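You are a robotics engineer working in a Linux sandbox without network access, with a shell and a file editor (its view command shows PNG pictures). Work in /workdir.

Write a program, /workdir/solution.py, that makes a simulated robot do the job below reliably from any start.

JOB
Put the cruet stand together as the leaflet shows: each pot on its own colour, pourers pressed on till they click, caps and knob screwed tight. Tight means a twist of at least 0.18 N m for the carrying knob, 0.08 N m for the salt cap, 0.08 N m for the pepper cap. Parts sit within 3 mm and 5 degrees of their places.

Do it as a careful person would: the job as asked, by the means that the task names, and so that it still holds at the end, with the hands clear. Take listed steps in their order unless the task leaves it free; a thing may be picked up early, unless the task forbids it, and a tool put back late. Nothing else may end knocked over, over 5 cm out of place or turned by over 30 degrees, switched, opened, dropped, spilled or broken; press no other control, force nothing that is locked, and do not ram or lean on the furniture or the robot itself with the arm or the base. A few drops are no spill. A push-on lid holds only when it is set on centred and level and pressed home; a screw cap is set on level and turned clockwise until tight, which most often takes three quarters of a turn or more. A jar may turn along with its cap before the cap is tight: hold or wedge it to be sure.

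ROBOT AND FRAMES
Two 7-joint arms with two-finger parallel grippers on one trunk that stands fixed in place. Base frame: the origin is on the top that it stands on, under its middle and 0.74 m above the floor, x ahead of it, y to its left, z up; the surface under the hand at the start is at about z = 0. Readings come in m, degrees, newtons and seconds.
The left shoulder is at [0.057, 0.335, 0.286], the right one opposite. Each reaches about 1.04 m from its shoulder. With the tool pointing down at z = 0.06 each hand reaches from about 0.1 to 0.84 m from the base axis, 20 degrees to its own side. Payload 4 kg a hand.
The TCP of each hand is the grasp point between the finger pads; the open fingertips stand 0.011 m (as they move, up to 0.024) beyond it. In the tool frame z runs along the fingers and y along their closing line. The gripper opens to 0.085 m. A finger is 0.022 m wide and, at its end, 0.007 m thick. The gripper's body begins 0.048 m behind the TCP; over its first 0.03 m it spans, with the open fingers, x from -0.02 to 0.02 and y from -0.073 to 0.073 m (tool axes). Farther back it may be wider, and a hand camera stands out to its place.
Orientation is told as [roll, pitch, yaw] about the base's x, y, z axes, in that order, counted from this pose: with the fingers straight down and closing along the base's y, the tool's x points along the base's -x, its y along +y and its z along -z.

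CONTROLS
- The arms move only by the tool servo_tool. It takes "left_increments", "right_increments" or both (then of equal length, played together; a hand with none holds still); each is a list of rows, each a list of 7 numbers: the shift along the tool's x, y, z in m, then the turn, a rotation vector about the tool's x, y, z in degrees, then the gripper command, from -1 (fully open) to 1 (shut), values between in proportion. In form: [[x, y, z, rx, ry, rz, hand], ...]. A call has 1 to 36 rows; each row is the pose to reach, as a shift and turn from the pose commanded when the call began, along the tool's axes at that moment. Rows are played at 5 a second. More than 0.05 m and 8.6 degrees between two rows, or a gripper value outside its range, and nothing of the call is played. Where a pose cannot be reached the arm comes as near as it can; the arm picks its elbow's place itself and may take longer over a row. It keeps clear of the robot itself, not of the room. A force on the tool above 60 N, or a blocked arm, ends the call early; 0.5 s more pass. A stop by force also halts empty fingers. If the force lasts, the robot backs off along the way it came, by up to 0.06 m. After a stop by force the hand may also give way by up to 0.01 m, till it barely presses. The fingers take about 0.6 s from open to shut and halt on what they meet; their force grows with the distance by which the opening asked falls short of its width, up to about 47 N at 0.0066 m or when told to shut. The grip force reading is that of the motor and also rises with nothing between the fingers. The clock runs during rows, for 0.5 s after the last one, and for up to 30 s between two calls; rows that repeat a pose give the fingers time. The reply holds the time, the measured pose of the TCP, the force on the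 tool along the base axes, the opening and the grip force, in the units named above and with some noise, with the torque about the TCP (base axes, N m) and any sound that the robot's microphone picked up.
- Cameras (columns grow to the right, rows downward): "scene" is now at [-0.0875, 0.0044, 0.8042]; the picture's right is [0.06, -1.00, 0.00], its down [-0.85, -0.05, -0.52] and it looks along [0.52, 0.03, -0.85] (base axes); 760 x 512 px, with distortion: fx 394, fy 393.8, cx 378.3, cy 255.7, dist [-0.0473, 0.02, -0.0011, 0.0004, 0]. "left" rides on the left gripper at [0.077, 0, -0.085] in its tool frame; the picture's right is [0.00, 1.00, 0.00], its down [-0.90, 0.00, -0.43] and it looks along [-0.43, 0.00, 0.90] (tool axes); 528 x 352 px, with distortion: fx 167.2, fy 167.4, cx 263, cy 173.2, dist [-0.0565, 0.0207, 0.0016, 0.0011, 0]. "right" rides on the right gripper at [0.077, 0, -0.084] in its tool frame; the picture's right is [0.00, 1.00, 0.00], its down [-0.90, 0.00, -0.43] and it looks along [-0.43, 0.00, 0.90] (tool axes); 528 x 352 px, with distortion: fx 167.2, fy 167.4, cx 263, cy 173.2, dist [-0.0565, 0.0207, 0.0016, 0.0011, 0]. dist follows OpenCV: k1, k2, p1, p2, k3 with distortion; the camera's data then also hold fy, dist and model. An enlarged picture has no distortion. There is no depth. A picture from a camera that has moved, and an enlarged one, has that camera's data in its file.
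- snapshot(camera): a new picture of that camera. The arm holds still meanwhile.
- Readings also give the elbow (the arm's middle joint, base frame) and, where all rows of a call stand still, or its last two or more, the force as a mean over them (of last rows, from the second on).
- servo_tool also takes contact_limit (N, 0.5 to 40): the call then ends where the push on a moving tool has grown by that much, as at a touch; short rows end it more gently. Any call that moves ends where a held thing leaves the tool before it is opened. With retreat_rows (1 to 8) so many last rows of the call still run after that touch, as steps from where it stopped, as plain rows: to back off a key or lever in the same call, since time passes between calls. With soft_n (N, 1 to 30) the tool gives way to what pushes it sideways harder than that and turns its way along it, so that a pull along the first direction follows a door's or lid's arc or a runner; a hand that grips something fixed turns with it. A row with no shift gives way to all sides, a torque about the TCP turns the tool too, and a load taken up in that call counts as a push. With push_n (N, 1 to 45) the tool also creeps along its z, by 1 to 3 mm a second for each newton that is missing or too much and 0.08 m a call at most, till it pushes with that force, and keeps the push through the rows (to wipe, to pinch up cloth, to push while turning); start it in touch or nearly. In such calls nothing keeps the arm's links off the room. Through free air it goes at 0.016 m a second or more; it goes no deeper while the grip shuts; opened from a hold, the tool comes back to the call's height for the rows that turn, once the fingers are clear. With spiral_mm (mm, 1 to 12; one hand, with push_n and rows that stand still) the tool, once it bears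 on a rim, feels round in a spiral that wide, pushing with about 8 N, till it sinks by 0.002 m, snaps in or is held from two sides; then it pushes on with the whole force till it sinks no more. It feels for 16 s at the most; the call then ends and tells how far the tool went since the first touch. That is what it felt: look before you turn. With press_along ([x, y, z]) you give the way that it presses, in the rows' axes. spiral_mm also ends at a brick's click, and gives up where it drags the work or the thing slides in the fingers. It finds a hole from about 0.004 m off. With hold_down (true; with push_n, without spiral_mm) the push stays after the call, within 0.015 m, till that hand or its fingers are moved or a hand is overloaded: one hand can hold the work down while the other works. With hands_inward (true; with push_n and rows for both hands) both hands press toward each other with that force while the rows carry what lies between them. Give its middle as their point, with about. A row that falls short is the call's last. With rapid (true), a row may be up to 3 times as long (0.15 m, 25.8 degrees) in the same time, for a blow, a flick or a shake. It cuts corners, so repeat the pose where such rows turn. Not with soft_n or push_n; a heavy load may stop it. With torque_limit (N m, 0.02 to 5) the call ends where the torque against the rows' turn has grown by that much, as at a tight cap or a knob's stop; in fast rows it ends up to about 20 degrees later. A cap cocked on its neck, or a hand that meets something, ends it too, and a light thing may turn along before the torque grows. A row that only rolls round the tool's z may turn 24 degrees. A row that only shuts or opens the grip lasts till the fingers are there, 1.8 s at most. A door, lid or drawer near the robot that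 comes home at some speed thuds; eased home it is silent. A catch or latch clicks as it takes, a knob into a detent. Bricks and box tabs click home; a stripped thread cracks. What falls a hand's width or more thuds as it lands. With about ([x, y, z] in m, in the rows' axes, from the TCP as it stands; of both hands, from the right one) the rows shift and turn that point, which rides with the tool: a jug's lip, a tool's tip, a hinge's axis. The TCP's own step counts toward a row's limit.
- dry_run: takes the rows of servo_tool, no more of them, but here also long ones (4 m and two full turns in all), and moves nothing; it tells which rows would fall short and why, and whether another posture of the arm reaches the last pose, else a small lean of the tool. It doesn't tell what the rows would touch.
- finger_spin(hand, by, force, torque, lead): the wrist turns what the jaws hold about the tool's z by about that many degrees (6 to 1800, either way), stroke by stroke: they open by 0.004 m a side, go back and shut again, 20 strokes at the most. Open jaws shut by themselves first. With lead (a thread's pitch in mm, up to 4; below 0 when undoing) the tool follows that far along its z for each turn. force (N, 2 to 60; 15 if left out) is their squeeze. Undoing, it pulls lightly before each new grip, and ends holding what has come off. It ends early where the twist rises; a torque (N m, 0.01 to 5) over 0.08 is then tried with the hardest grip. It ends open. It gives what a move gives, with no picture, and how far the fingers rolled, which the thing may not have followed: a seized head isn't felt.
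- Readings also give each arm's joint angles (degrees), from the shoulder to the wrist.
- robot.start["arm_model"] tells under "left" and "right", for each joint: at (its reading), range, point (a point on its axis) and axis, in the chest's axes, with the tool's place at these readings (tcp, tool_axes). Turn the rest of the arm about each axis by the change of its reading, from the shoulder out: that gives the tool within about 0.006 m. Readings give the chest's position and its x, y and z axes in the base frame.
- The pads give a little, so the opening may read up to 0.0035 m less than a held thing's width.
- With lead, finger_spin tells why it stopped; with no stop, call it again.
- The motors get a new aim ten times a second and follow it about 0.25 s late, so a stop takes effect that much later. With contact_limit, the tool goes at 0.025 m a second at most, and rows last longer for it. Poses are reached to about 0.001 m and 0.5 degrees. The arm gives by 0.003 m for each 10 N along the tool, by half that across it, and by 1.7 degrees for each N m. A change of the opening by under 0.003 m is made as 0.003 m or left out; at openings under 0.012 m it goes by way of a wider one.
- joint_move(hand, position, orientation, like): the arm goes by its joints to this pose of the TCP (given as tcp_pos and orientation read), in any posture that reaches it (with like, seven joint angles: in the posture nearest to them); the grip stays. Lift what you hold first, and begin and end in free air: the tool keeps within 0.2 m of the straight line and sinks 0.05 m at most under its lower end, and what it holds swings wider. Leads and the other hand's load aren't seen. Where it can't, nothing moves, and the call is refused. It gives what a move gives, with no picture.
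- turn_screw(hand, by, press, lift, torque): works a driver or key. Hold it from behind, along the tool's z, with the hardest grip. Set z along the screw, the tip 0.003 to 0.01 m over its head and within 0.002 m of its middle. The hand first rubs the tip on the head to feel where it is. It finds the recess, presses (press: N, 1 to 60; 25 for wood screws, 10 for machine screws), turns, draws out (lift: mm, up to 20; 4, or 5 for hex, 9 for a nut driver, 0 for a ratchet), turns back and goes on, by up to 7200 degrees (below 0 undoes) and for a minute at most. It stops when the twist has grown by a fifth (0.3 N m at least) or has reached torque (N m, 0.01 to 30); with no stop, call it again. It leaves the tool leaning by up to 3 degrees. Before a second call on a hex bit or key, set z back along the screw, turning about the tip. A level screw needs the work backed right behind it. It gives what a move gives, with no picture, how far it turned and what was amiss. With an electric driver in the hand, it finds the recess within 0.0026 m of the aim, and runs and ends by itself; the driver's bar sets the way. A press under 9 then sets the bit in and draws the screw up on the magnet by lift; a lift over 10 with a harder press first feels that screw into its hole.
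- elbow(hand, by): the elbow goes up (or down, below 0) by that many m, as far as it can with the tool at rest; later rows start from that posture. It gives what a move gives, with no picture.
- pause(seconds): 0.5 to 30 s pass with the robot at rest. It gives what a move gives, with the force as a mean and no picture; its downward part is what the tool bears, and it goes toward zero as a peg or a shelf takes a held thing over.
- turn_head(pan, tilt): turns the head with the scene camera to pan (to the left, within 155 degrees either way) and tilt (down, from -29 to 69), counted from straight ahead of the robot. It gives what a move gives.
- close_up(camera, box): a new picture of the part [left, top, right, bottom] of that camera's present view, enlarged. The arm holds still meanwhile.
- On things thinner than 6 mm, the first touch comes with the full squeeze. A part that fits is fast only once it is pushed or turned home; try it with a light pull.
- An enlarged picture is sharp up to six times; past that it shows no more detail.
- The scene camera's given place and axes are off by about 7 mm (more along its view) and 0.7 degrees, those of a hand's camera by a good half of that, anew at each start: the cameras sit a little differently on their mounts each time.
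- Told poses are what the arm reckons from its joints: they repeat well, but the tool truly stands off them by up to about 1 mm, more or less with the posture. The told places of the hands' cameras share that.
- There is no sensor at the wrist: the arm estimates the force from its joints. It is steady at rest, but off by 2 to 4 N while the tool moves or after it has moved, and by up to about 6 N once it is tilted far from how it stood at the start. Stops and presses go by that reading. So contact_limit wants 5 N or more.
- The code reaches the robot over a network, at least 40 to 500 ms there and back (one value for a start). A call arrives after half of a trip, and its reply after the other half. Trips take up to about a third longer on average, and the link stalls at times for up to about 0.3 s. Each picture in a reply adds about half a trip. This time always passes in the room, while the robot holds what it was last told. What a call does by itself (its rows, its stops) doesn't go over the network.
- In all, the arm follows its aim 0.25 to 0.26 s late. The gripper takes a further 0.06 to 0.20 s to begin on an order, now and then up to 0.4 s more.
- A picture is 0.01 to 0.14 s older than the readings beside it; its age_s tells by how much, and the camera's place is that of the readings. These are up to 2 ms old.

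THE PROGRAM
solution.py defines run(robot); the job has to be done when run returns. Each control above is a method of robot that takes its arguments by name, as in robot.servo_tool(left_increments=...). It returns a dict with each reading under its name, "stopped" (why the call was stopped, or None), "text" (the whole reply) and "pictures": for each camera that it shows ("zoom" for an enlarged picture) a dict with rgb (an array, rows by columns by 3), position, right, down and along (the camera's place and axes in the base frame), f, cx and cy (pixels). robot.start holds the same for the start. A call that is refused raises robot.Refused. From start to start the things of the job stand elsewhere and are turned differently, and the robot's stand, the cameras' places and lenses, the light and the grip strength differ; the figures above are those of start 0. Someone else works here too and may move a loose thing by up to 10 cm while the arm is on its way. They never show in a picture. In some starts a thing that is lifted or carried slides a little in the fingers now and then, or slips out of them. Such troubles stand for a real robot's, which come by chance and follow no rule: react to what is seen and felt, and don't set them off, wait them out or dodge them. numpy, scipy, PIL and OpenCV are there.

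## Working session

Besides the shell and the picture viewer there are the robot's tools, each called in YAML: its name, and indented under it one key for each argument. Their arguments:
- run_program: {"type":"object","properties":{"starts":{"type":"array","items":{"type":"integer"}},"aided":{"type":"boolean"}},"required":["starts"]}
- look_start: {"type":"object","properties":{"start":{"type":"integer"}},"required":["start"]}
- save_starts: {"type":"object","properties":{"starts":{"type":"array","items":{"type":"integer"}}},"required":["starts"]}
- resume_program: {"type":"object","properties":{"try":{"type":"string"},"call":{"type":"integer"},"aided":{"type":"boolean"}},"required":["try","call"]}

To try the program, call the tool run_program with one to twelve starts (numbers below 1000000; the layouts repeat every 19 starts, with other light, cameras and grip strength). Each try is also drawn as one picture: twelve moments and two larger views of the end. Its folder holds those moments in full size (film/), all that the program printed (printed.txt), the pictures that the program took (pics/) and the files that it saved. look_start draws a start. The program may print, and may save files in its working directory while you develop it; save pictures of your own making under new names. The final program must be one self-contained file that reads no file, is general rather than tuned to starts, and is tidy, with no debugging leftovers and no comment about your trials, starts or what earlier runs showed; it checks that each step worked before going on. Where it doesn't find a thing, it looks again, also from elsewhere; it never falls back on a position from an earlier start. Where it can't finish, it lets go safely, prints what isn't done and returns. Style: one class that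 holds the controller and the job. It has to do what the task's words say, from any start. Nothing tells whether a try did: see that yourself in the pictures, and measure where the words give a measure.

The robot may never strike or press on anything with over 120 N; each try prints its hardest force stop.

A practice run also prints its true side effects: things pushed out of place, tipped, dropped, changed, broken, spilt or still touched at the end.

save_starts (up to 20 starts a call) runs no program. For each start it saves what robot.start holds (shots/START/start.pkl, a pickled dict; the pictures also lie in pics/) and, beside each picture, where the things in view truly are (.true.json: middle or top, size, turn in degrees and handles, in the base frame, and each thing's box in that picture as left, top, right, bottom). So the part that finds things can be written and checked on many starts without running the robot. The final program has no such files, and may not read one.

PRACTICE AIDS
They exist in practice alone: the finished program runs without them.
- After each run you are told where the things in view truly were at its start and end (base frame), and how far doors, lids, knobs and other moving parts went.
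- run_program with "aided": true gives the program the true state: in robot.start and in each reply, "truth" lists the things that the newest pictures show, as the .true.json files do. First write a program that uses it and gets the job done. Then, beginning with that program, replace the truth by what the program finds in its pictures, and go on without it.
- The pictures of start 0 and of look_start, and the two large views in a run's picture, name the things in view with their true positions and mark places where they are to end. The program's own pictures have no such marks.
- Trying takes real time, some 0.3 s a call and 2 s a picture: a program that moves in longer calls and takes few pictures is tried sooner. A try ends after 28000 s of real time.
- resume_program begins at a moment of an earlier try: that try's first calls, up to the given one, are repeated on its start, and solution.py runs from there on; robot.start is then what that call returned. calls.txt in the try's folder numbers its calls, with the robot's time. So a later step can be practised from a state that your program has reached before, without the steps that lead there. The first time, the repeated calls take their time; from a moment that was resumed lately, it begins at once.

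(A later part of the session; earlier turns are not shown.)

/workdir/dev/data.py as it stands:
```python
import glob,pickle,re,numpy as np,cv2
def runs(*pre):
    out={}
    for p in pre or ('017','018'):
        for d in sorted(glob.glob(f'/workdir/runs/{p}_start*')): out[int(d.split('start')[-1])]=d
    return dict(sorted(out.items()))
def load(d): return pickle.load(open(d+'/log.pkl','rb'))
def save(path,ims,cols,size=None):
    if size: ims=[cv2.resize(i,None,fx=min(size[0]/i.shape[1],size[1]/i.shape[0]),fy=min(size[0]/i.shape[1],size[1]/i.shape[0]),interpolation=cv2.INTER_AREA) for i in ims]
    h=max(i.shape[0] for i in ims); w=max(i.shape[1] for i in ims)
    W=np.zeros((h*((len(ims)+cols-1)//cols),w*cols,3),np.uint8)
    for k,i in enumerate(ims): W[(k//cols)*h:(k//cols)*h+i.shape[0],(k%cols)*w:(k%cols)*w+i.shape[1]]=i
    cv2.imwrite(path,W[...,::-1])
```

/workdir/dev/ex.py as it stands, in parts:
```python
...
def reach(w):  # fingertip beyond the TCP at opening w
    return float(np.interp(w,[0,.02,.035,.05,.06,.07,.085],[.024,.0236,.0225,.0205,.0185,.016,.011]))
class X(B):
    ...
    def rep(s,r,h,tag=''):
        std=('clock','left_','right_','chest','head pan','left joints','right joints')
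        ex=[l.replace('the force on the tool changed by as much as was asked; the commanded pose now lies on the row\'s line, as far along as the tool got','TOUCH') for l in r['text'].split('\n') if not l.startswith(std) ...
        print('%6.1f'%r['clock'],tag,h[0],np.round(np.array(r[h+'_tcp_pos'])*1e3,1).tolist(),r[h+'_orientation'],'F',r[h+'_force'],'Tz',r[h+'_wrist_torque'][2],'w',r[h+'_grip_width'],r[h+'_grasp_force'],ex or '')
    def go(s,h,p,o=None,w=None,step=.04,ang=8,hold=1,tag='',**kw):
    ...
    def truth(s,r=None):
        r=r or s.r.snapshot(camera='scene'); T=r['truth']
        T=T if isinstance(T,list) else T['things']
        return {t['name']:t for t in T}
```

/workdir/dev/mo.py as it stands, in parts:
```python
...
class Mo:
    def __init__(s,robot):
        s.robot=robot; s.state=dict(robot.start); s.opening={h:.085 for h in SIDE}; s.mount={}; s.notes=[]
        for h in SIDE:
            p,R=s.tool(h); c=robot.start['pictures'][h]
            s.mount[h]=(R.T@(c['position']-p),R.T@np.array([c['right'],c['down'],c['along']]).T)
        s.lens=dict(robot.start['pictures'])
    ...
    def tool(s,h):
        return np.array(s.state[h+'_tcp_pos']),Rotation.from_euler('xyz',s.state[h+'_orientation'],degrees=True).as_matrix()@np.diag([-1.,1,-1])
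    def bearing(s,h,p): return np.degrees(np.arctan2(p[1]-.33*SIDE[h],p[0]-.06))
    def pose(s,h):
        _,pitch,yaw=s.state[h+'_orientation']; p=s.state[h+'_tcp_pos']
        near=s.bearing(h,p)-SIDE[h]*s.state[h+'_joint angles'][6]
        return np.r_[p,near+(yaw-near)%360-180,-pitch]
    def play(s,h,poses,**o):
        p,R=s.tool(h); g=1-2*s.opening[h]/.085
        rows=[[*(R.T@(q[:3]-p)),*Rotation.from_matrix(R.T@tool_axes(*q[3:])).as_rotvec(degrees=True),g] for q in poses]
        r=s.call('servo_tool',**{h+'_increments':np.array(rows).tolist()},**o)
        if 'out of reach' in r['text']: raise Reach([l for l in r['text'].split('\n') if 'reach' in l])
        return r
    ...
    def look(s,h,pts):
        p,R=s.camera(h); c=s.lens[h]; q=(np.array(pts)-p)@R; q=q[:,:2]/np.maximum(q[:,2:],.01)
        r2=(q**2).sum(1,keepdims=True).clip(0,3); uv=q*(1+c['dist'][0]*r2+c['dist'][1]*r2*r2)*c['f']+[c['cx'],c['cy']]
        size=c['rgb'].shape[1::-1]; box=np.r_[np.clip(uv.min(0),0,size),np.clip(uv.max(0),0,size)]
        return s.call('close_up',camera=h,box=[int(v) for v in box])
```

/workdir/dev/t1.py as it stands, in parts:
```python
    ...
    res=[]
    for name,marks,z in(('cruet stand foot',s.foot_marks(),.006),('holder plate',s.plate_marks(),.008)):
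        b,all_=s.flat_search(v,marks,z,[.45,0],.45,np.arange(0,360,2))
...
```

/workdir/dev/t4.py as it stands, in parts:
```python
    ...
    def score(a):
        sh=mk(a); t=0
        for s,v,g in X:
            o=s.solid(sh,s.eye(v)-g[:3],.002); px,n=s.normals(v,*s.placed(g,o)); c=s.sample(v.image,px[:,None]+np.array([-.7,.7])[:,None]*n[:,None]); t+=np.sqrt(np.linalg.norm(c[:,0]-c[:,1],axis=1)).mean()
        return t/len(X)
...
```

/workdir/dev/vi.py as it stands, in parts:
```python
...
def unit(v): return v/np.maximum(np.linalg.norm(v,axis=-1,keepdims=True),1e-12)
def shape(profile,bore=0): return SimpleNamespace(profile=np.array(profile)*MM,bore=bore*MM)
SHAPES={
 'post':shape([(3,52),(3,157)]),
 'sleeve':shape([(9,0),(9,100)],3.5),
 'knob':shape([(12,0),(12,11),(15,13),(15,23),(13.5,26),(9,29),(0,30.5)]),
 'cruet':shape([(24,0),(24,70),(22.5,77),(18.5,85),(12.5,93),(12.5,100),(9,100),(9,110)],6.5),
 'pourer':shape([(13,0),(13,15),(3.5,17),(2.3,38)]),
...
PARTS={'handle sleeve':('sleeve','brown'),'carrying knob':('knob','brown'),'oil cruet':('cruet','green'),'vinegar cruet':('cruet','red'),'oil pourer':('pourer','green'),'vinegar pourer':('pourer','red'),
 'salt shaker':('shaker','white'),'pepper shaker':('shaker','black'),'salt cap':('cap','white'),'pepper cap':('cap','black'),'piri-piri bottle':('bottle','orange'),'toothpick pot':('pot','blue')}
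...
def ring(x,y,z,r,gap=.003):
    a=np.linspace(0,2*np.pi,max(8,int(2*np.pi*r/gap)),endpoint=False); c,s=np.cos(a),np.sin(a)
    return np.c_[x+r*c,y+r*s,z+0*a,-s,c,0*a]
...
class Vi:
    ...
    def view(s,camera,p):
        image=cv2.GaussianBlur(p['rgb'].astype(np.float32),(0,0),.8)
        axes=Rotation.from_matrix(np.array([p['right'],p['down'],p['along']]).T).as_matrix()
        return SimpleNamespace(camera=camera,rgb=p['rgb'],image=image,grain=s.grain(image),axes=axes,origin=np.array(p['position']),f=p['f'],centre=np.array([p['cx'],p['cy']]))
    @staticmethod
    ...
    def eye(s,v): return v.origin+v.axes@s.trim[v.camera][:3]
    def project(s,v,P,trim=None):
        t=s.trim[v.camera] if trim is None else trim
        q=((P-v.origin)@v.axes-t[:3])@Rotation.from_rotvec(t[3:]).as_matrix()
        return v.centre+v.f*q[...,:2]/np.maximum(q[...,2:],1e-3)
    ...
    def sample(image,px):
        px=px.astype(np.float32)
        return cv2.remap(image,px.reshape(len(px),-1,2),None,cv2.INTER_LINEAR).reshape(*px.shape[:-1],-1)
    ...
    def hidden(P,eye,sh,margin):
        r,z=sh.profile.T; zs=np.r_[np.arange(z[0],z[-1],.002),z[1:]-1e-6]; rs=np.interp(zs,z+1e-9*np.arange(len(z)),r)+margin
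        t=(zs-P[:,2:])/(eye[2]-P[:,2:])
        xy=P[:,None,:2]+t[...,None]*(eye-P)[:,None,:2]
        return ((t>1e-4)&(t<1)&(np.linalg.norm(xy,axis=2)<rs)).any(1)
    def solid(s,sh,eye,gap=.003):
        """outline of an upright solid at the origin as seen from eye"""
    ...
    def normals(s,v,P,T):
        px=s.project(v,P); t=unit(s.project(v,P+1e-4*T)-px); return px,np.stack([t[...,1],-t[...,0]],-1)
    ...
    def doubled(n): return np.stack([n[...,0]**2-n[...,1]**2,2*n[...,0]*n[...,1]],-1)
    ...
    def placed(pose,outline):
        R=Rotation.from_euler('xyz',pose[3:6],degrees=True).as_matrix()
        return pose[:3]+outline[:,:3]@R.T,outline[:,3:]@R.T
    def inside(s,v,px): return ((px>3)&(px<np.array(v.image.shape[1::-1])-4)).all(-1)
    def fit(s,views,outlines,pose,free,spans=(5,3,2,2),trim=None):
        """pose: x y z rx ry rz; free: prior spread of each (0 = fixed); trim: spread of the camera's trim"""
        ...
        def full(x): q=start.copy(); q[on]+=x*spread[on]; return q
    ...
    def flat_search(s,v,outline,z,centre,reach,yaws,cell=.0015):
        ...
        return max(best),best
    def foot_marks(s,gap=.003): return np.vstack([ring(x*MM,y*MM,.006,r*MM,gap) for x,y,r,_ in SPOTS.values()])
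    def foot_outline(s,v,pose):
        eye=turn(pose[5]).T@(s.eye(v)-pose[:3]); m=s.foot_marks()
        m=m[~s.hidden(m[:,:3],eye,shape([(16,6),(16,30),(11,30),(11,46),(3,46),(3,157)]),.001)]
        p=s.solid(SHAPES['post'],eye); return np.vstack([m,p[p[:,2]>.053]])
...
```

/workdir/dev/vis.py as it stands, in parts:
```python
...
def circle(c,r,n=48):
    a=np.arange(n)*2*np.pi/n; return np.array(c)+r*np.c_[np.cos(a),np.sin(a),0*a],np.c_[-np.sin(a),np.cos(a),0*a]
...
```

```bash
cd /workdir/dev; python3 - <<'E'
import re
t=open('vi.py').read()
a=t.index(" 'sleeve':shape"); b=t.index("}\nPARTS")
t=t[:a]+""" 'sleeve':shape([(9,0),(9,100)],4.3),
 'knob':shape([(12.5,0),(12.5,11),(15,14),(15,23),(13.3,27),(7,30.3),(0,30.5)]),
 'cruet':shape([(24,0),(24,66),(20.5,78),(15.5,86),(12.3,94),(12.3,100),(7.8,100),(7.8,110)],5.8),
 'pourer':shape([(13,0),(13,15),(3.5,18),(2.5,38)],1.5),
 'shaker':shape([(17,0),(17,51.5),(12,51.5),(12,60)],10),
 'cap':shape([(17,0),(17,10.7),(12,12.5),(0,14)]),
 'bottle':shape([(17,0),(17,56),(14.5,62),(7.3,70),(7.3,86)]),
 'pot':shape([(17,0),(17,60),(15,66),(11,70.5),(0,73)],2),
"""+t[b:]
t=t.replace("    def foot_marks","""    def skin(s,sh,eye):
        pr=sh.profile; k=np.r_[0,np.cumsum(np.linalg.norm(np.diff(pr,axis=0),axis=1))]; t=np.linspace(0,k[-1],26)[1:-1]
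        r,z=(np.interp(t,k,c) for c in pr.T); dr,dz=np.gradient(r),np.gradient(z); a=np.arange(16)[:,None]*np.pi/8
        P=np.stack([r*np.cos(a),r*np.sin(a),z+0*a],-1).reshape(-1,3); N=unit(np.stack([dz*np.cos(a),dz*np.sin(a),-dr+0*a],-1)).reshape(-1,3)
        w=(N*unit(eye-P)).sum(1).clip(0)**2*np.hypot(P[:,0],P[:,1])*~s.hidden(P,eye,sh,-.0004)
        return P[np.searchsorted(np.cumsum(w),(np.arange(40)+.5)/40*w.sum())]
    def tint(s,v,sh,base):
        body=np.median(s.sample(v.image,s.project(v,base+s.skin(sh,s.eye(v)-base))[None])[0],axis=0)
        around=ring(0,0,0,sh.profile[:,0].max()+.015)[:,:3]; around=around[~s.hidden(around,s.eye(v)-base,sh,.002)]
        floor=np.median(s.sample(v.image,s.project(v,base+around)[None])[0],axis=0)
        return body,floor
    def solid_search(s,v,sh,centre,reach,z=.004,cell=.002,keep=12):
        n=int(np.ceil(reach/(16*cell))); eye=s.eye(v); k=(np.arange(32)-15.5)*cell; off=np.dstack([*np.meshgrid(k,k),np.zeros((32,32))]).reshape(-1,1,3)
        ks=(np.arange(n)-(n-1)/2)*32*cell; score=np.zeros((32*n,32*n)); spread=cv2.GaussianBlur(v.grain,(0,0),.4*cell*v.f/np.linalg.norm(eye-[*centre[:2],z]))
        for i,y in enumerate(centre[1]+ks):
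            for j,x in enumerate(centre[0]+ks):
                base=np.array([x,y,z]); o=s.solid(sh,eye-base,.004); px,nn=s.normals(v,base+o[:,:3],o[:,3:])
                if s.inside(v,px).any():
                    g=s.sample(spread,s.project(v,base+o[:,:3]+off))
                    score[32*i:32*i+32,32*j:32*j+32]=(g*s.doubled(nn)).sum(2).mean(1).reshape(32,32)
        i,j=np.nonzero((score==maximum_filter(score,7))&(score>0)); order=np.argsort(-score[i,j])[:keep]
        return [(score[a,b],np.array([centre[0]+(b-16*n+.5)*cell,centre[1]+(a-16*n+.5)*cell,z])) for a,b in zip(i[order],j[order])]
    def foot_marks""")
open('vi.py','w').write(t)
E
cat > t5.py <<'E'
from vi import *; from data import *; import collections,time
np.set_printoptions(precision=2,suppress=True,linewidth=200)
cal=pickle.load(open('/tmp/cal.pkl','rb')); C=collections.defaultdict(list); S=collections.defaultdict(list); t0=time.time()
for st,d in runs().items():
    L,_=load(d); s=Vi()
    for h in cal[st]: s.trim[h]=cal[st][h][0]
    v=s.view('scene',L[1]['pic']); T=L[1]['truth']; F=T['cruet stand foot']; g=np.array([*F['centre'][:2],0,0,0,F['yaw']])
    b,_=s.flat_search(v,s.foot_marks(),.006,g,.04,g[5]+np.arange(-4,5,2)); p=np.array([b[1],b[2],0,0,0,b[3]])
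    f=s.fit([v],[s.foot_outline(v,p)],p,[.005,.005,0,0,0,3]); P=s.foot_marks(.02); o=s.project(v,s.placed(f.pose,P)[0])
    s.trim['scene']=least_squares(lambda x:np.r_[(s.project(v,s.placed(g,P)[0],x)-o).ravel(),x/([.005]*3+[.01]*3)],np.zeros(6),x_scale=1e-3).x
    s.fit([v],[s.foot_outline(v,g)],g,np.zeros(6),trim=[.005]*3+[.01]*3,spans=(2,2)); cal[st]['scene']=(s.trim['scene'].copy(),)
    for k,sh in SHAPES.items():
        if k=='post': continue
        c=s.solid_search(v,sh,[.45,0],.48,keep=30)
        for n,(kk,col) in PARTS.items():
            if kk!=k or n not in T: continue
            dd=[np.linalg.norm(p[:2]-T[n]['centre'][:2]) for _,p in c]; i=int(np.argmin(dd))
            if dd[i]<.012:
                S[n].append((i,c[i][0],dd[i]*1e3)); C[col,'scene'].append(np.r_[s.tint(v,sh,c[i][1])])
            else: S[n].append((99,0,0))
    for e in L:
        if e['tag'] not in PARTS: continue
        k,col=PARTS[e['tag']]; T=e['truth'][e['tag']]; g=np.array([*T['centre'][:2],T['foot_top_z'][0]]); v=s.view(e['cam'],e['pic'])
        C[col,'hand'].append(np.r_[s.tint(v,SHAPES[k],g)])
        c=s.solid_search(v,SHAPES[k],g+[.003,.002,0],.03,cell=.001); dd=[np.linalg.norm(p[:2]-g[:2]) for _,p in c]; i=int(np.argmin(dd)); S[e['tag']+' hand'].append((i if dd[i]<.005 else 99,c[i][0],dd[i]*1e3))
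for n,a in sorted(S.items()):
    a=np.array(a); print('%-22s'%n,'rank',a[:,0].astype(int).tolist(),'score %.2f-%.2f'%(a[:,1].min(),a[:,1].max()),'err max %.1f'%a[:,2].max())
for n,a in sorted(C.items()):
    a=np.array(a); hsv=cv2.cvtColor(a[None,:,:3].astype(np.float32),cv2.COLOR_RGB2HSV)[0]; rel=a[:,:3].sum(1)/a[:,3:].sum(1); h=(hsv[:,0]+60)%360-60
    print(n,'hue %.0f..%.0f sat %.2f..%.2f rel %.2f..%.2f'%(h.min(),h.max(),hsv[:,1].min(),hsv[:,1].max(),rel.min(),rel.max()))
pickle.dump(cal,open('/tmp/cal2.pkl','wb')); print(time.time()-t0)
E
python3 t5.py
```

```text
carrying knob          rank [0, 0, 0, 0, 0, 14, 2, 0, 0, 0, 0, 0, 1, 1, 0] score 0.55-0.91 err max 4.1
carrying knob hand     rank [0, 0, 0, 0, 0, 0, 0, 0, 0, 0, 0, 0, 0, 0, 0] score 0.80-0.93 err max 2.9
handle sleeve          rank [0, 0, 0, 0, 0, 0, 0, 0, 0, 0, 0, 0, 0, 0, 0] score 0.75-0.83 err max 6.0
handle sleeve hand     rank [0, 0, 0, 0, 0, 0, 0, 0, 0, 0, 0, 0, 0, 0, 0] score 0.68-0.82 err max 1.6
oil cruet              rank [0, 0, 0, 0, 0, 0, 0, 0, 0, 0, 0, 0, 0, 0, 0] score 0.72-0.76 err max 6.4
oil cruet hand         rank [0, 0, 0, 0, 0, 0, 0, 0, 0, 0, 0, 0, 0, 0, 0] score 0.61-0.74 err max 1.6
oil pourer             rank [0, 0, 0, 0, 0, 0, 4, 0, 0, 0, 0, 0, 8, 4, 0] score 0.35-0.56 err max 5.0
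oil pourer hand        rank [0, 0, 0, 0, 0, 0, 0, 0, 0, 0, 0, 0, 0, 0, 0] score 0.64-0.76 err max 1.6
pepper cap             rank [0, 0, 0, 0, 0, 0, 0, 0, 0, 0, 0, 0, 0, 0, 0] score 0.86-0.90 err max 4.1
pepper cap hand        rank [0, 0, 0, 0, 0, 1, 0, 0, 0, 0, 0, 0, 0, 0, 1] score 0.66-0.82 err max 4.3
pepper shaker          rank [0, 0, 2, 0, 0, 0, 0, 0, 0, 0, 0, 0, 0, 0, 0] score 0.61-0.75 err max 4.2
pepper shaker hand     rank [0, 0, 0, 0, 0, 0, 0, 0, 0, 0, 0, 0, 0, 0, 0] score 0.65-0.80 err max 2.1
piri-piri bottle       rank [0, 0, 0, 0, 0, 0, 0, 0, 0, 0, 0, 0, 0, 0, 0] score 0.51-0.78 err max 2.2
piri-piri bottle hand  rank [0, 0, 0, 0, 0, 0, 0, 0, 0, 0, 0, 0, 0, 0, 0] score 0.55-0.73 err max 2.9
salt cap               rank [1, 1, 1, 1, 1, 1, 2, 1, 1, 1, 1, 1, 3, 3, 1] score 0.76-0.85 err max 4.5
salt cap hand          rank [0, 0, 0, 0, 0, 0, 0, 0, 0, 0, 0, 0, 0, 0, 0] score 0.68-0.78 err max 2.9
salt shaker            rank [1, 2, 1, 2, 2, 2, 2, 2, 2, 2, 2, 2, 2, 2, 2] score 0.60-0.68 err max 3.2
salt shaker hand       rank [0, 0, 0, 0, 0, 0, 0, 0, 0, 0, 0, 0, 0, 0, 0] score 0.46-0.76 err max 2.9
toothpick pot          rank [0, 0, 0, 0, 0, 0, 0, 0, 0, 0, 0, 0, 0, 0, 0] score 0.56-0.85 err max 4.0
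toothpick pot hand     rank [0, 0, 0, 0, 0, 0, 0, 0, 0, 0, 0, 0, 0, 0, 0] score 0.63-0.81 err max 2.1
vinegar cruet          rank [1, 1, 1, 1, 1, 1, 1, 1, 1, 1, 1, 1, 1, 1, 1] score 0.66-0.73 err max 5.0
vinegar cruet hand     rank [0, 0, 0, 0, 0, 0, 0, 0, 0, 0, 0, 0, 0, 0, 0] score 0.63-0.75 err max 1.6
vinegar pourer         rank [99, 99, 99, 99, 99, 99, 5, 99, 99, 18, 99, 99, 10, 6, 99] score 0.00-0.38 err max 2.8
vinegar pourer hand    rank [0, 0, 0, 0, 0, 0, 0, 0, 0, 0, 0, 0, 0, 0, 0] score 0.64-0.78 err max 0.7
('black', 'hand') hue -40..252 sat 0.04..0.43 rel 0.27..0.49
('black', 'scene') hue 21..53 sat 0.09..0.43 rel 0.29..0.47
('blue', 'hand') hue 218..230 sat 0.45..0.61 rel 0.48..0.62
('blue', 'scene') hue 217..232 sat 0.34..0.52 rel 0.51..0.60
('brown', 'hand') hue 27..35 sat 0.47..0.66 rel 0.38..0.71
('brown', 'scene') hue 29..35 sat 0.52..0.69 rel 0.43..0.64
('green', 'hand') hue 59..99 sat 0.48..0.58 rel 0.35..0.60
('green', 'scene') hue 21..96 sat 0.46..0.62 rel 0.40..0.58
('orange', 'hand') hue 23..32 sat 0.71..0.83 rel 0.44..0.68
('orange', 'scene') hue 25..30 sat 0.75..0.79 rel 0.57..0.68
('red', 'hand') hue 3..18 sat 0.62..0.79 rel 0.39..0.71
('red', 'scene') hue 4..11 sat 0.57..0.73 rel 0.41..0.85
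('white', 'hand') hue 17..209 sat 0.00..0.30 rel 0.73..1.26
('white', 'scene') hue 19..102 sat 0.01..0.23 rel 0.94..1.29
164.91402649879456
```

```bash
cd /workdir/dev; cat > core.py <<'E'
"""Put the cruet stand together, step by step as its leaflet shows.

Parts are found by matching their outlines to the edges in a picture, and are
seated by touch.  A hand's pose is [x, y, z, heading, lean]: the heading is the
direction in which its camera stands out, and the lean tips the hand that way.
A thing's pose is [x, y, z, roll, pitch, yaw] of the middle of its underside.
Lengths are in metres, except in the tables, which are in millimetres.
"""
from types import SimpleNamespace

import cv2
import numpy as np
from scipy.ndimage import maximum_filter
from scipy.optimize import least_squares
from scipy.spatial.transform import Rotation

MM = 1e-3
UP = np.array([0.0, 0.0, 1.0])
SIDES = {"left": 1, "right": -1}
WIDE_OPEN = 0.085
UPPER_ARM, FOREARM, WRIST = 0.4208, 0.3143, 0.3095
FLOORS = np.array([0.0, 0.004])  # the table and a tray
WORK_MIDDLE, WORK_REACH = np.array([0.45, 0.02, 0.004]), 0.48
OVER_PARTS, OVER_STAND, PARKED = 0.13, 0.188, 0.36  # heights that clear them


def kind(profile, bore=0, grip=0, shift=0, width=0, leans=(0,), meets=0, rests=0, seat=None):
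    """An upright round thing.

    profile: (radius, height) from the bottom up; bore: radius of its mouth.
    grip, shift, width: height of the fingertips on it, its offset along the
    pads, and its width there.  meets, rests, seat: height of its underside
    where it first meets the stand, when it is set on, and when it is fast.
    """
    return SimpleNamespace(
        profile=np.array(profile) * MM, bore=bore * MM, grip=grip * MM, shift=shift * MM,
        width=width * MM, leans=leans, meets=meets * MM, rests=rests * MM,
        seat=(rests if seat is None else seat) * MM)


PLATE = kind([(18, 0), (18, 16)], grip=12.8, shift=-4.4, width=24, leans=(28,), meets=157, rests=30)
SLEEVE = kind([(9, 0), (9, 100)], 4.3, grip=78, width=18, meets=157, rests=46)
KNOB = kind([(12.5, 0), (12.5, 11), (15, 14), (15, 23), (13.3, 27), (7, 30.3), (0, 30.5)],
            grip=12, width=30, meets=157, rests=152, seat=146)
CRUET = kind([(24, 0), (24, 66), (20.5, 78), (15.5, 86), (12.3, 94), (12.3, 100), (7.8, 100),
              (7.8, 110)], 5.8, grip=92, width=24.5, meets=34, rests=6)
POURER = kind([(13, 0), (13, 15), (3.5, 18), (2.5, 38)], 1.5,
              grip=3, width=26, meets=116, rests=107, seat=106)
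SHAKER = kind([(17, 0), (17, 51.5), (12, 51.5), (12, 60)], 10,
              grip=39, width=34, leans=(20, 15), meets=34, rests=6)
CAP = kind([(17, 0), (17, 10.7), (12, 12.5), (0, 14)],
           grip=4, shift=4, width=34, leans=(20, 15), meets=66, rests=62, seat=58)
BOTTLE = kind([(17, 0), (17, 56), (14.5, 62), (7.3, 70), (7.3, 86)],
              grip=42, width=34, leans=(0, 15), meets=34, rests=6)
POT = kind([(17, 0), (17, 60), (15, 66), (11, 70.5), (0, 73)], 2,
           grip=42, width=34, leans=(0, 15), meets=34, rests=6)
POST = kind([(3, 52), (3, 157)])
PEDESTAL = kind([(16, 6), (16, 30), (11, 30), (11, 46), (3, 46), (3, 157)])
SLAB = kind([(26, 0), (26, 34)])

# The coloured spots of the foot: place, radius, and radius of the plate's hole over it.
SPOTS = {"green": (-46, 32, 21.8, 24.5), "red": (46, 32, 21.8, 24.5),
         "orange": (-79, -36, 14.8, 17.5), "white": (-27, -36, 14.8, 17.5),
         "black": (27, -36, 14.8, 17.5), "blue": (79, -36, 14.8, 17.5)}

# Ranges of hue, saturation, and brightness against the surroundings.
COLOURS = {"green": ((48, 150), (0.3, 1), (0, 1.3)), "red": ((-25, 22), (0.45, 1), (0, 1.3)),
           "orange": ((15, 42), (0.6, 1), (0, 1.3)), "blue": ((195, 260), (0.25, 1), (0, 1.3)),
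           "brown": ((15, 45), (0.38, 0.8), (0, 0.95)), "white": ((-60, 300), (0, 0.42), (0.62, 9)),
           "black": ((-60, 300), (0, 0.55), (0, 0.6))}

# The parts in the leaflet's order: kind, colour, and the part that it goes onto.
PARTS = {name: SimpleNamespace(kind=shape, colour=colour, onto=onto) for name, shape, colour, onto in [
    ("holder plate", PLATE, "black", None),
    ("handle sleeve", SLEEVE, "brown", None),
    ("carrying knob", KNOB, "brown", "handle sleeve"),
    ("oil cruet", CRUET, "green", None),
    ("vinegar cruet", CRUET, "red", None),
    ("oil pourer", POURER, "green", "oil cruet"),
    ("vinegar pourer", POURER, "red", "vinegar cruet"),
    ("salt shaker", SHAKER, "white", None),
    ("pepper shaker", SHAKER, "black", None),
    ("salt cap", CAP, "white", "salt shaker"),
    ("pepper cap", CAP, "black", "pepper shaker"),
    ("piri-piri bottle", BOTTLE, "orange", None),
    ("toothpick pot", POT, "blue", None)]}

KNOB_TWIST, CAP_TWIST = 0.26, 0.11  # N m, with a margin over the 0.18 and 0.08 asked for
CAP_SWEEP = 35  # degrees to either side that the hand turns a cap beside the handle
TRIM_SPREAD = np.array([0.005] * 3 + [0.01] * 3)  # how far a camera may sit off its told pose
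SURE = 0.3  # share of an outline that has to lie on edges


def turn(degrees):
    return Rotation.from_euler("z", degrees, degrees=True).as_matrix()


def unit(vectors):
    return vectors / np.maximum(np.linalg.norm(vectors, axis=-1, keepdims=True), 1e-12)


def nearest_angle(angle, near):
    return near + (angle - near + 180) % 360 - 180


def tool_axes(heading, lean, roll=0):
    rotation = Rotation.from_euler("xyz", [roll, -lean, heading - 180], degrees=True)
    return rotation.as_matrix() * [-1, 1, -1]


def fingertip(opening):
    """How far the fingertips stand beyond the TCP."""
    return np.interp(opening, [0, 0.02, 0.035, 0.05, 0.06, 0.07, 0.085],
                     [0.024, 0.0236, 0.0225, 0.0205, 0.0185, 0.016, 0.011])


def hand_boxes(opening):
    """Boxes round the fingers, the gripper and its camera: two corners each, in the tool frame."""
    y, z = opening / 2 / MM, fingertip(opening) / MM
    finger = np.array([[(-11, y, z - 38), (11, y + 7, z)],
                       [(-9, y + 7, z - 44), (9, y + 14, z - 6)],
                       [(-15, y, z - 66), (15, y + 35, z - 42)],
                       [(-19, 0, -88), (19, 68, z - 66)]])
    body = [[(-38, -16, -160), (38, 16, -92)], [(-28, -28, -160), (28, 28, -90)],
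            [(-16, -38, -160), (16, 38, -88)], [(-54, -17, -124), (-28, 17, -84)],
            [(38, -12, -128), (66, 12, -104)], [(64, -22, -116), (92, 22, -81)]]
    return np.sort(np.vstack([finger, finger * [1, -1, 1], body]), axis=1) * MM


def ring(x, y, z, radius, gap=0.003):
    """A level circle as an outline: rows of a point and the tangent there."""
    angle = np.linspace(0, 2 * np.pi, max(8, int(2 * np.pi * radius / gap)), endpoint=False)
    cos, sin = np.cos(angle), np.sin(angle)
    return np.c_[x + radius * cos, y + radius * sin, z + 0 * cos, -sin, cos, 0 * cos]


def box_around(middle, half, low, high):
    return np.array([[middle[0] + i * half, middle[1] + j * half, z]
                     for i in (-1, 1) for j in (-1, 1) for z in (low, high)])


def placed(pose, outline):
    """The points and tangents of an outline with its thing at that pose."""
    axes = Rotation.from_euler("xyz", pose[3:6], degrees=True).as_matrix()
    return pose[:3] + outline[:, :3] @ axes.T, outline[:, 3:] @ axes.T


def foot_marks(gap=0.003):
    return np.vstack([ring(x * MM, y * MM, 0.006, r * MM, gap) for x, y, r, _ in SPOTS.values()])


def plate_marks():
    """The upper edges of the plate and its holes, with the wood to the left of each."""
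    marks = [ring(x * MM, y * MM, 0.004, r * MM) * [1, 1, 1, -1, -1, 1] for x, y, _, r in SPOTS.values()]
    for side, (half, away) in enumerate([(0.092, 0.063), (0.051, 0.104)] * 2):
        edge = np.array([[t, -away, 0.004, 1, 0, 0] for t in np.arange(-half, half, 0.003)])
        marks.append(np.hstack(placed(np.array([0, 0, 0, 0, 0, 90 * side]), edge)))
    return np.vstack(marks)


def behind(points, eye, shape, margin):
    """Which points a round thing at the origin hides from the eye."""
    radii, heights = shape.profile.T
    levels = np.r_[np.arange(heights[0], heights[-1], 0.002), heights[1:] - 1e-6]
    radii = np.interp(levels, heights + 1e-9 * np.arange(len(heights)), radii) + margin
    share = (levels - points[:, 2:]) / (eye[2] - points[:, 2:])
    crossing = points[:, None, :2] + share[..., None] * (eye - points)[:, None, :2]
    return ((share > 1e-4) & (share < 1) & (np.linalg.norm(crossing, axis=2) < radii)).any(1)


def surface(shape, gap):
    """Radius, height and outward normal at even steps along a profile, smoothed over gentle bends."""
    steps = np.diff(shape.profile, axis=0)
    slope = np.arctan2(steps[:, 1], steps[:, 0])
    bend = np.diff(np.r_[0, slope, np.pi])
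    curved = np.r_[0, steps[:, 0] != 0, 0]
    gentle = np.where(np.abs(bend) > 0.7, 0, bend) / np.maximum(curved[1:] + curved[:-1], 1)
    run = np.r_[0, np.cumsum(np.linalg.norm(steps, axis=1))]
    along = np.arange(gap / 2, run[-1], gap)
    i = np.searchsorted(run, along) - 1
    share = (along - run[i]) / np.diff(run)[i]
    angle = slope[i] + curved[i + 1] * (gentle[i + 1] * share - gentle[i] * (1 - share))
    radius, height = (shape.profile[i] + share[:, None] * steps[i]).T
    return radius, height, np.sin(angle), -np.cos(angle), shape.profile[np.abs(bend) > 0.7]


def round_outline(shape, eye, gap=0.002):
    """The rims and the silhouette that a round thing at the origin shows to the eye."""
    radius, height, outward, upward, rims = surface(shape, 0.0001)
    lines = [ring(0, 0, z, r, gap) for r, z in [*rims, (shape.bore, shape.profile[-1, 1])] if r > 0]
    grazing = (radius - upward * (eye[2] - height) / outward) / max(np.hypot(*eye[:2]), 1e-6)
    on = np.abs(grazing) < 1
    for side in (-1, 1) if on.any() else ():
        angle = np.arctan2(eye[1], eye[0]) + side * np.arccos(grazing[on])
        spoke = np.c_[np.cos(angle), np.sin(angle)]
        points = np.c_[radius[on, None] * spoke, height[on]]
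        normals = np.c_[outward[on, None] * spoke, upward[on]]
        run = np.cumsum(np.linalg.norm(np.cross(np.diff(points, axis=0), unit(eye)), axis=1))
        even = np.unique((np.r_[0, run] / gap + 0.5).astype(int), return_index=True)[1][1:]
        lines.append(np.c_[points, unit(np.cross(normals, eye - points))][even])
    outline = np.vstack(lines)
    return outline[~behind(outline[:, :3], eye, shape, -0.0004)]


def grain(image, faint=4.0):
    """The direction of the edge at each pixel as a doubled angle, fading where the edge is faint."""
    gx, gy = (cv2.Sobel(image, -1, *axis, scale=1 / 8) for axis in ((1, 0), (0, 1)))
    xx, yy, xy = (gx * gx).sum(2), (gy * gy).sum(2), (gx * gy).sum(2)
    return np.dstack([xx - yy, 2 * xy]) / (xx + yy + faint ** 2)[..., None]


def doubled(directions):
    x, y = directions[..., 0], directions[..., 1]
    return np.stack([x * x - y * y, 2 * x * y], -1)


def sample(image, pixels):
    return cv2.remap(image, pixels.astype(np.float32), None, cv2.INTER_LINEAR)


class CruetStand:
    """Drives the robot and does the job.  A step that goes wrong raises RuntimeError."""

    def __init__(self, robot):
        self.robot = robot
        self.readings = dict(robot.start)
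        self.lenses = dict(robot.start["pictures"])
        self.trims = {camera: np.zeros(6) for camera in self.lenses}
        self.openings = dict.fromkeys(SIDES, WIDE_OPEN)
        self.shoulders, self.mounts = {}, {}
        for hand in SIDES:
            self.shoulders[hand] = np.add(robot.start["arm_model"][hand]["point"][1],
                                          robot.start["chest position"])
            position, axes = self.tool(hand)
            eye, eye_axes = self.told_camera(self.lenses[hand])
            self.mounts[hand] = axes.T @ (eye - position), axes.T @ eye_axes
        self.sounds = []
        self.stand = None  # pose of the foot
        self.loose = {}  # poses of the parts that lie about
        self.held = None  # the part in a hand, and how it sits there
        self.set_on = []  # parts on the stand
        self.done = []  # those of them that are fast and checked
        self.bad_headings = []  # from which the present part was not seen or not reached

    # ------------------------------------------------------------------ moving

    def call(self, control, **arguments):
        try:
            reply = getattr(self.robot, control)(**arguments)
        except self.robot.Refused as refusal:
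            raise RuntimeError(f"{control} was refused: {refusal}") from refusal
        self.readings.update(reply)
        self.sounds += [line for line in reply["text"].splitlines() if line.startswith("heard")]
        return reply

    def tool(self, hand):
        roll, pitch, yaw = self.readings[hand + "_orientation"]
        return np.array(self.readings[hand + "_tcp_pos"]), tool_axes(yaw + 180, -pitch, roll)

    def bearing(self, hand, point):
        """The heading at which the wrist is in the middle of its range."""
        x, y = point[:2] - self.shoulders[hand][:2]
        return np.degrees(np.arctan2(y, x))

    def pose(self, hand):
        position = self.tool(hand)[0]
        _, pitch, yaw = self.readings[hand + "_orientation"]
        wound = self.bearing(hand, position) - SIDES[hand] * self.readings[hand + "_joint angles"][6]
        return np.r_[position, nearest_angle(yaw + 180, wound), -pitch]

    def play(self, hand, poses, **options):
        """Play poses as rows, and tell why they were stopped, if they were."""
        position, axes = self.tool(hand)
        rows = [[*(axes.T @ (pose[:3] - position)),
                 *Rotation.from_matrix(axes.T @ tool_axes(*pose[3:])).as_rotvec(degrees=True),
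                 1 - 2 * self.openings[hand] / WIDE_OPEN] for pose in poses]
        if "push_n" in options:
            options["press_along"] = (axes.T @ -UP).tolist()
        reply = self.call("servo_tool", **{hand + "_increments": np.array(rows).tolist()}, **options)
        if "out of reach" in reply["text"]:
            raise RuntimeError(f"the {hand} hand is out of reach")
        return reply["stopped"]

    def follow(self, hand, corners, step=0.03, **options):
        poses = [self.pose(hand)]
        for corner in corners:
            way = corner - poses[-1]
            count = int(max(np.linalg.norm(way[:3]) / step, np.linalg.norm(way[3:]) / 7.5)) + 1
            poses += list(np.linspace(poses[-1], corner, count + 1)[1:])
        poses = poses[1:] + poses[-1:]
        for first in range(0, len(poses), 22):
            stopped = self.play(hand, poses[first:first + 22], **options)
            if stopped:
                return stopped
        return None

    def move(self, hand, *corners):
        """Move through free air."""
        stopped = self.follow(hand, corners)
        if stopped and not self.held:
            stopped = "left the tool" not in stopped or self.follow(hand, corners[-1:])
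        if stopped:
            raise RuntimeError(f"the {hand} hand was stopped on its way")

    def lower(self, hand, goal, limit=6):
        """Go to the goal gently, till something bears the hand; tell how far above it that was."""
        while True:
            before = self.pose(hand)[2]
            stopped = self.follow(hand, [goal], step=0.004, contact_limit=limit)
            if not stopped or before - self.pose(hand)[2] < 0.0015:
                return self.pose(hand)[2] - goal[2]

    def grip(self, hand, opening):
        self.openings[hand] = opening
        self.play(hand, [self.pose(hand)] * 2)
        return self.readings[hand + "_grip_width"]

    def ceiling(self, hand, pose):
        """The pose, lowered as far as it takes to keep it in reach."""
        line = pose[:3] - WRIST * tool_axes(*pose[3:])[:, 2] - self.shoulders[hand]
        highest = np.sqrt(max((UPPER_ARM + FOREARM - 0.008) ** 2 - line[:2] @ line[:2], 0))
        return pose - np.r_[0, 0, max(line[2] - highest, 0), 0, 0]

    def travel(self, hand, goal, hanging=0.028):
        """Go up, across and down, so high that what hangs under the TCP clears everything."""
        for other in set(SIDES) - {hand}:
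            self.park(other)
        start = self.pose(hand)
        across = np.linspace(start, goal, int(np.linalg.norm(goal[:2] - start[:2]) / 0.028) + 2)
        across[:, 2] = max(OVER_STAND + hanging, start[2], goal[2])
        across = [self.ceiling(hand, pose) for pose in across]
        if min(pose[2] for pose in across) < OVER_PARTS + hanging - 0.01:
            raise RuntimeError(f"the {hand} hand cannot stay high enough on its way")
        self.move(hand, across[0], *across, across[-1], self.ceiling(hand, goal))

    def park(self, hand):
        """Bring the hand to its own side, out of the way and out of the scene camera's view."""
        start, goal = self.pose(hand), np.array([0.45, 0.42 * SIDES[hand], PARKED, 0, 0])
        if np.linalg.norm(start[:3] - goal[:3]) > 0.02:
            raised = np.r_[start[:2], PARKED, start[3:]]
            inward = np.r_[self.shoulders[hand][:2] + 0.45 * unit(start[:2] - self.shoulders[hand][:2]),
                           PARKED, start[3], 0]
            way = [raised] if self.ceiling(hand, raised)[2] == PARKED else np.linspace(raised, inward, 8)
            way = [self.ceiling(hand, pose) for pose in way]
            self.move(hand, way[0], *way, goal)

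    def take_posture(self):
        """Bring both arms to the side, elbows up and wrists in the middle of their range."""
        for hand in SIDES:
            self.move(hand, self.pose(hand) * [1, 1, 0, 1, 1] + [0, 0, PARKED + 0.02, 0, 0])
        for hand, side in SIDES.items():
            self.call("joint_move", hand=hand, position=[0.45, 0.42 * side, PARKED + 0.015],
                      orientation=[0, 0, 180], like=[-25, 15, -15, 80, 5, 85, 10])

    # ---------------------------------------------------------------- planning

    def seat(self, name):
        """The pose that a part has on the stand."""
        part = PARTS[name]
        x, y = (0, 0) if part.kind in (PLATE, SLEEVE, KNOB) else SPOTS[part.colour][:2]
        return self.stand + np.r_[turn(self.stand[5]) @ [x * MM, y * MM, part.kind.seat], 0, 0, 0]

    def things(self, without=None):
        """Kind and place of everything that is known to stand about."""
        poses = {**self.loose, **{name: self.seat(name) for name in self.set_on}}
        found = [(PARTS[name].kind, pose[:3]) for name, pose in poses.items() if name != without]
        return found + ([(PEDESTAL, self.stand[:3])] if without != "post" else [])

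    @staticmethod
    def hold(shape, lean):
        """Where the underside of a part is in the tool frame when it is held as meant."""
        tips = np.array([shape.shift, 0, fingertip(shape.width)])
        return tips - tool_axes(0, lean).T @ UP * shape.grip

    @staticmethod
    def hand_pose(place, heading, lean, hold):
        return np.r_[place[:3] - tool_axes(heading, lean) @ hold, heading, lean]

    def strain(self, hand, pose):
        """Grows past 1 as a pose comes to the end of what the arm can do."""
        along = tool_axes(*pose[3:])[:, 2]
        line = pose[:3] - WRIST * along - self.shoulders[hand]
        span = np.linalg.norm(line)
        droop = np.arccos(np.clip((FOREARM ** 2 + span ** 2 - UPPER_ARM ** 2) / (2 * FOREARM * span), -1, 1))
        slope = np.arcsin(line[2] / span) - droop
        bent = np.degrees(np.arccos(np.r_[np.cos(slope) * unit(line[:2]), np.sin(slope)] @ along))
        wound = abs(pose[3] - self.bearing(hand, pose))
        excess = [(span - 0.722) / 0.006, (0.28 - span) / 0.01, (bent - 114) / 3, (wound - 140) / 6]
        return np.exp(np.minimum(excess, 30)).sum() + 0.03 * (wound / 90) ** 2 + 0.1 * span

    def crowding(self, poses, opening, name):
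        """For each pose: grows past 1 as the hand, coming down to it, nears anything but that part."""
        points = np.vstack([np.stack(np.meshgrid(*[np.linspace(a, b, int((b - a) / 0.009) + 2)
                                                   for a, b in box.T]), -1).reshape(-1, 3)
                            for box in hand_boxes(opening)])
        points = np.array([pose[:3] + points @ tool_axes(*pose[3:]).T for pose in poses])
        slab = [(SLAB, self.stand[:3] + turn(self.stand[5]) @ [x, y, 0])
                for x in np.linspace(-0.084, 0.084, 6) for y in (-0.043, 0.043)]
        cost = np.zeros(len(poses))
        for shape, place in self.things(without=name) + slab:
            if np.linalg.norm(place[:2] - poses[0][:2]) < 0.19:
                aside = np.linalg.norm(points[..., :2] - place[:2], axis=2)[..., None] - shape.profile[:, 0]
                above = points[..., 2:] - place[2] - shape.profile[:, 1]
                gap = np.where(above < 0, aside, np.hypot(np.maximum(aside, 0), above)).min((1, 2))
                cost += 2 * np.exp(-gap / 0.003)
        return cost

    def rate_headings(self, hand, name, place, lean, on_stand):
        """Headings from which to take a part at a place or to bring it there, and the cost of each."""
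        shape = PARTS[name].kind
        bearing = self.bearing(hand, place)
        headings = nearest_angle(place[5] + np.array([0, 180]), bearing) if shape is PLATE \
            else bearing + np.arange(-150, 151, 5)
        poses = [self.hand_pose(place, heading, lean, self.hold(shape, lean)) for heading in headings]
        lift = np.r_[0, 0, (OVER_STAND if on_stand else OVER_PARTS) - place[2], 0, 0]
        cost = np.array([self.strain(hand, pose) + self.strain(hand, pose + lift) for pose in poses])
        if shape is not PLATE:
            below = np.r_[place[:2], shape.rests] if on_stand else place
            cost += self.crowding([self.hand_pose(below, heading, lean, self.hold(shape, lean))
                                   for heading in headings], shape.width + (0.007 if on_stand else 0.012), name)
        for heading in () if on_stand else self.bad_headings:
            cost += np.exp(-(np.sin(np.radians(headings - heading)) / 0.6) ** 2)
        return headings, cost

    def plan(self, name):
        """The hand, its lean and the heading with which a part is best taken and brought to its seat."""
        shape, options = PARTS[name].kind, []
        for hand in SIDES:
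            for rank, lean in enumerate(shape.leans):
                headings, taking = self.rate_headings(hand, name, self.loose[name], lean, False)
                _, bringing = self.rate_headings(hand, name, self.seat(name), lean, True)
                cost = taking + (bringing if shape is PLATE else bringing.min()) + 0.1 * rank
                options.append((cost.min(), hand, lean, headings[cost.argmin()]))
        return min(options)[1:]

    # ------------------------------------------------------------------ seeing

    @staticmethod
    def told_camera(picture):
        axes = np.array([picture["right"], picture["down"], picture["along"]]).T
        return np.array(picture["position"]), Rotation.from_matrix(axes).as_matrix()

    def look(self, camera, points):
        """An enlarged picture that holds those points."""
        lens, tool = self.lenses[camera], self.tool(camera) if camera in SIDES else None
        if tool:
            eye, axes = tool[0] + tool[1] @ self.mounts[camera][0], tool[1] @ self.mounts[camera][1]
        else:
            eye, axes = self.told_camera(lens)
        rays = (points - eye) @ axes - self.trims[camera][:3]
        rays = rays[:, :2] / np.maximum(rays[:, 2:], 0.01)
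        square = np.minimum((rays ** 2).sum(1, keepdims=True), 3)
        rays *= 1 + lens["dist"][0] * square + lens["dist"][1] * square ** 2
        pixels, size = rays * lens["f"] + [lens["cx"], lens["cy"]], np.array(lens["rgb"].shape[1::-1])
        low, high = np.clip(pixels.min(0), 0, size), np.clip(pixels.max(0), 0, size)
        half = np.maximum((high - low) / 2, size / 12)
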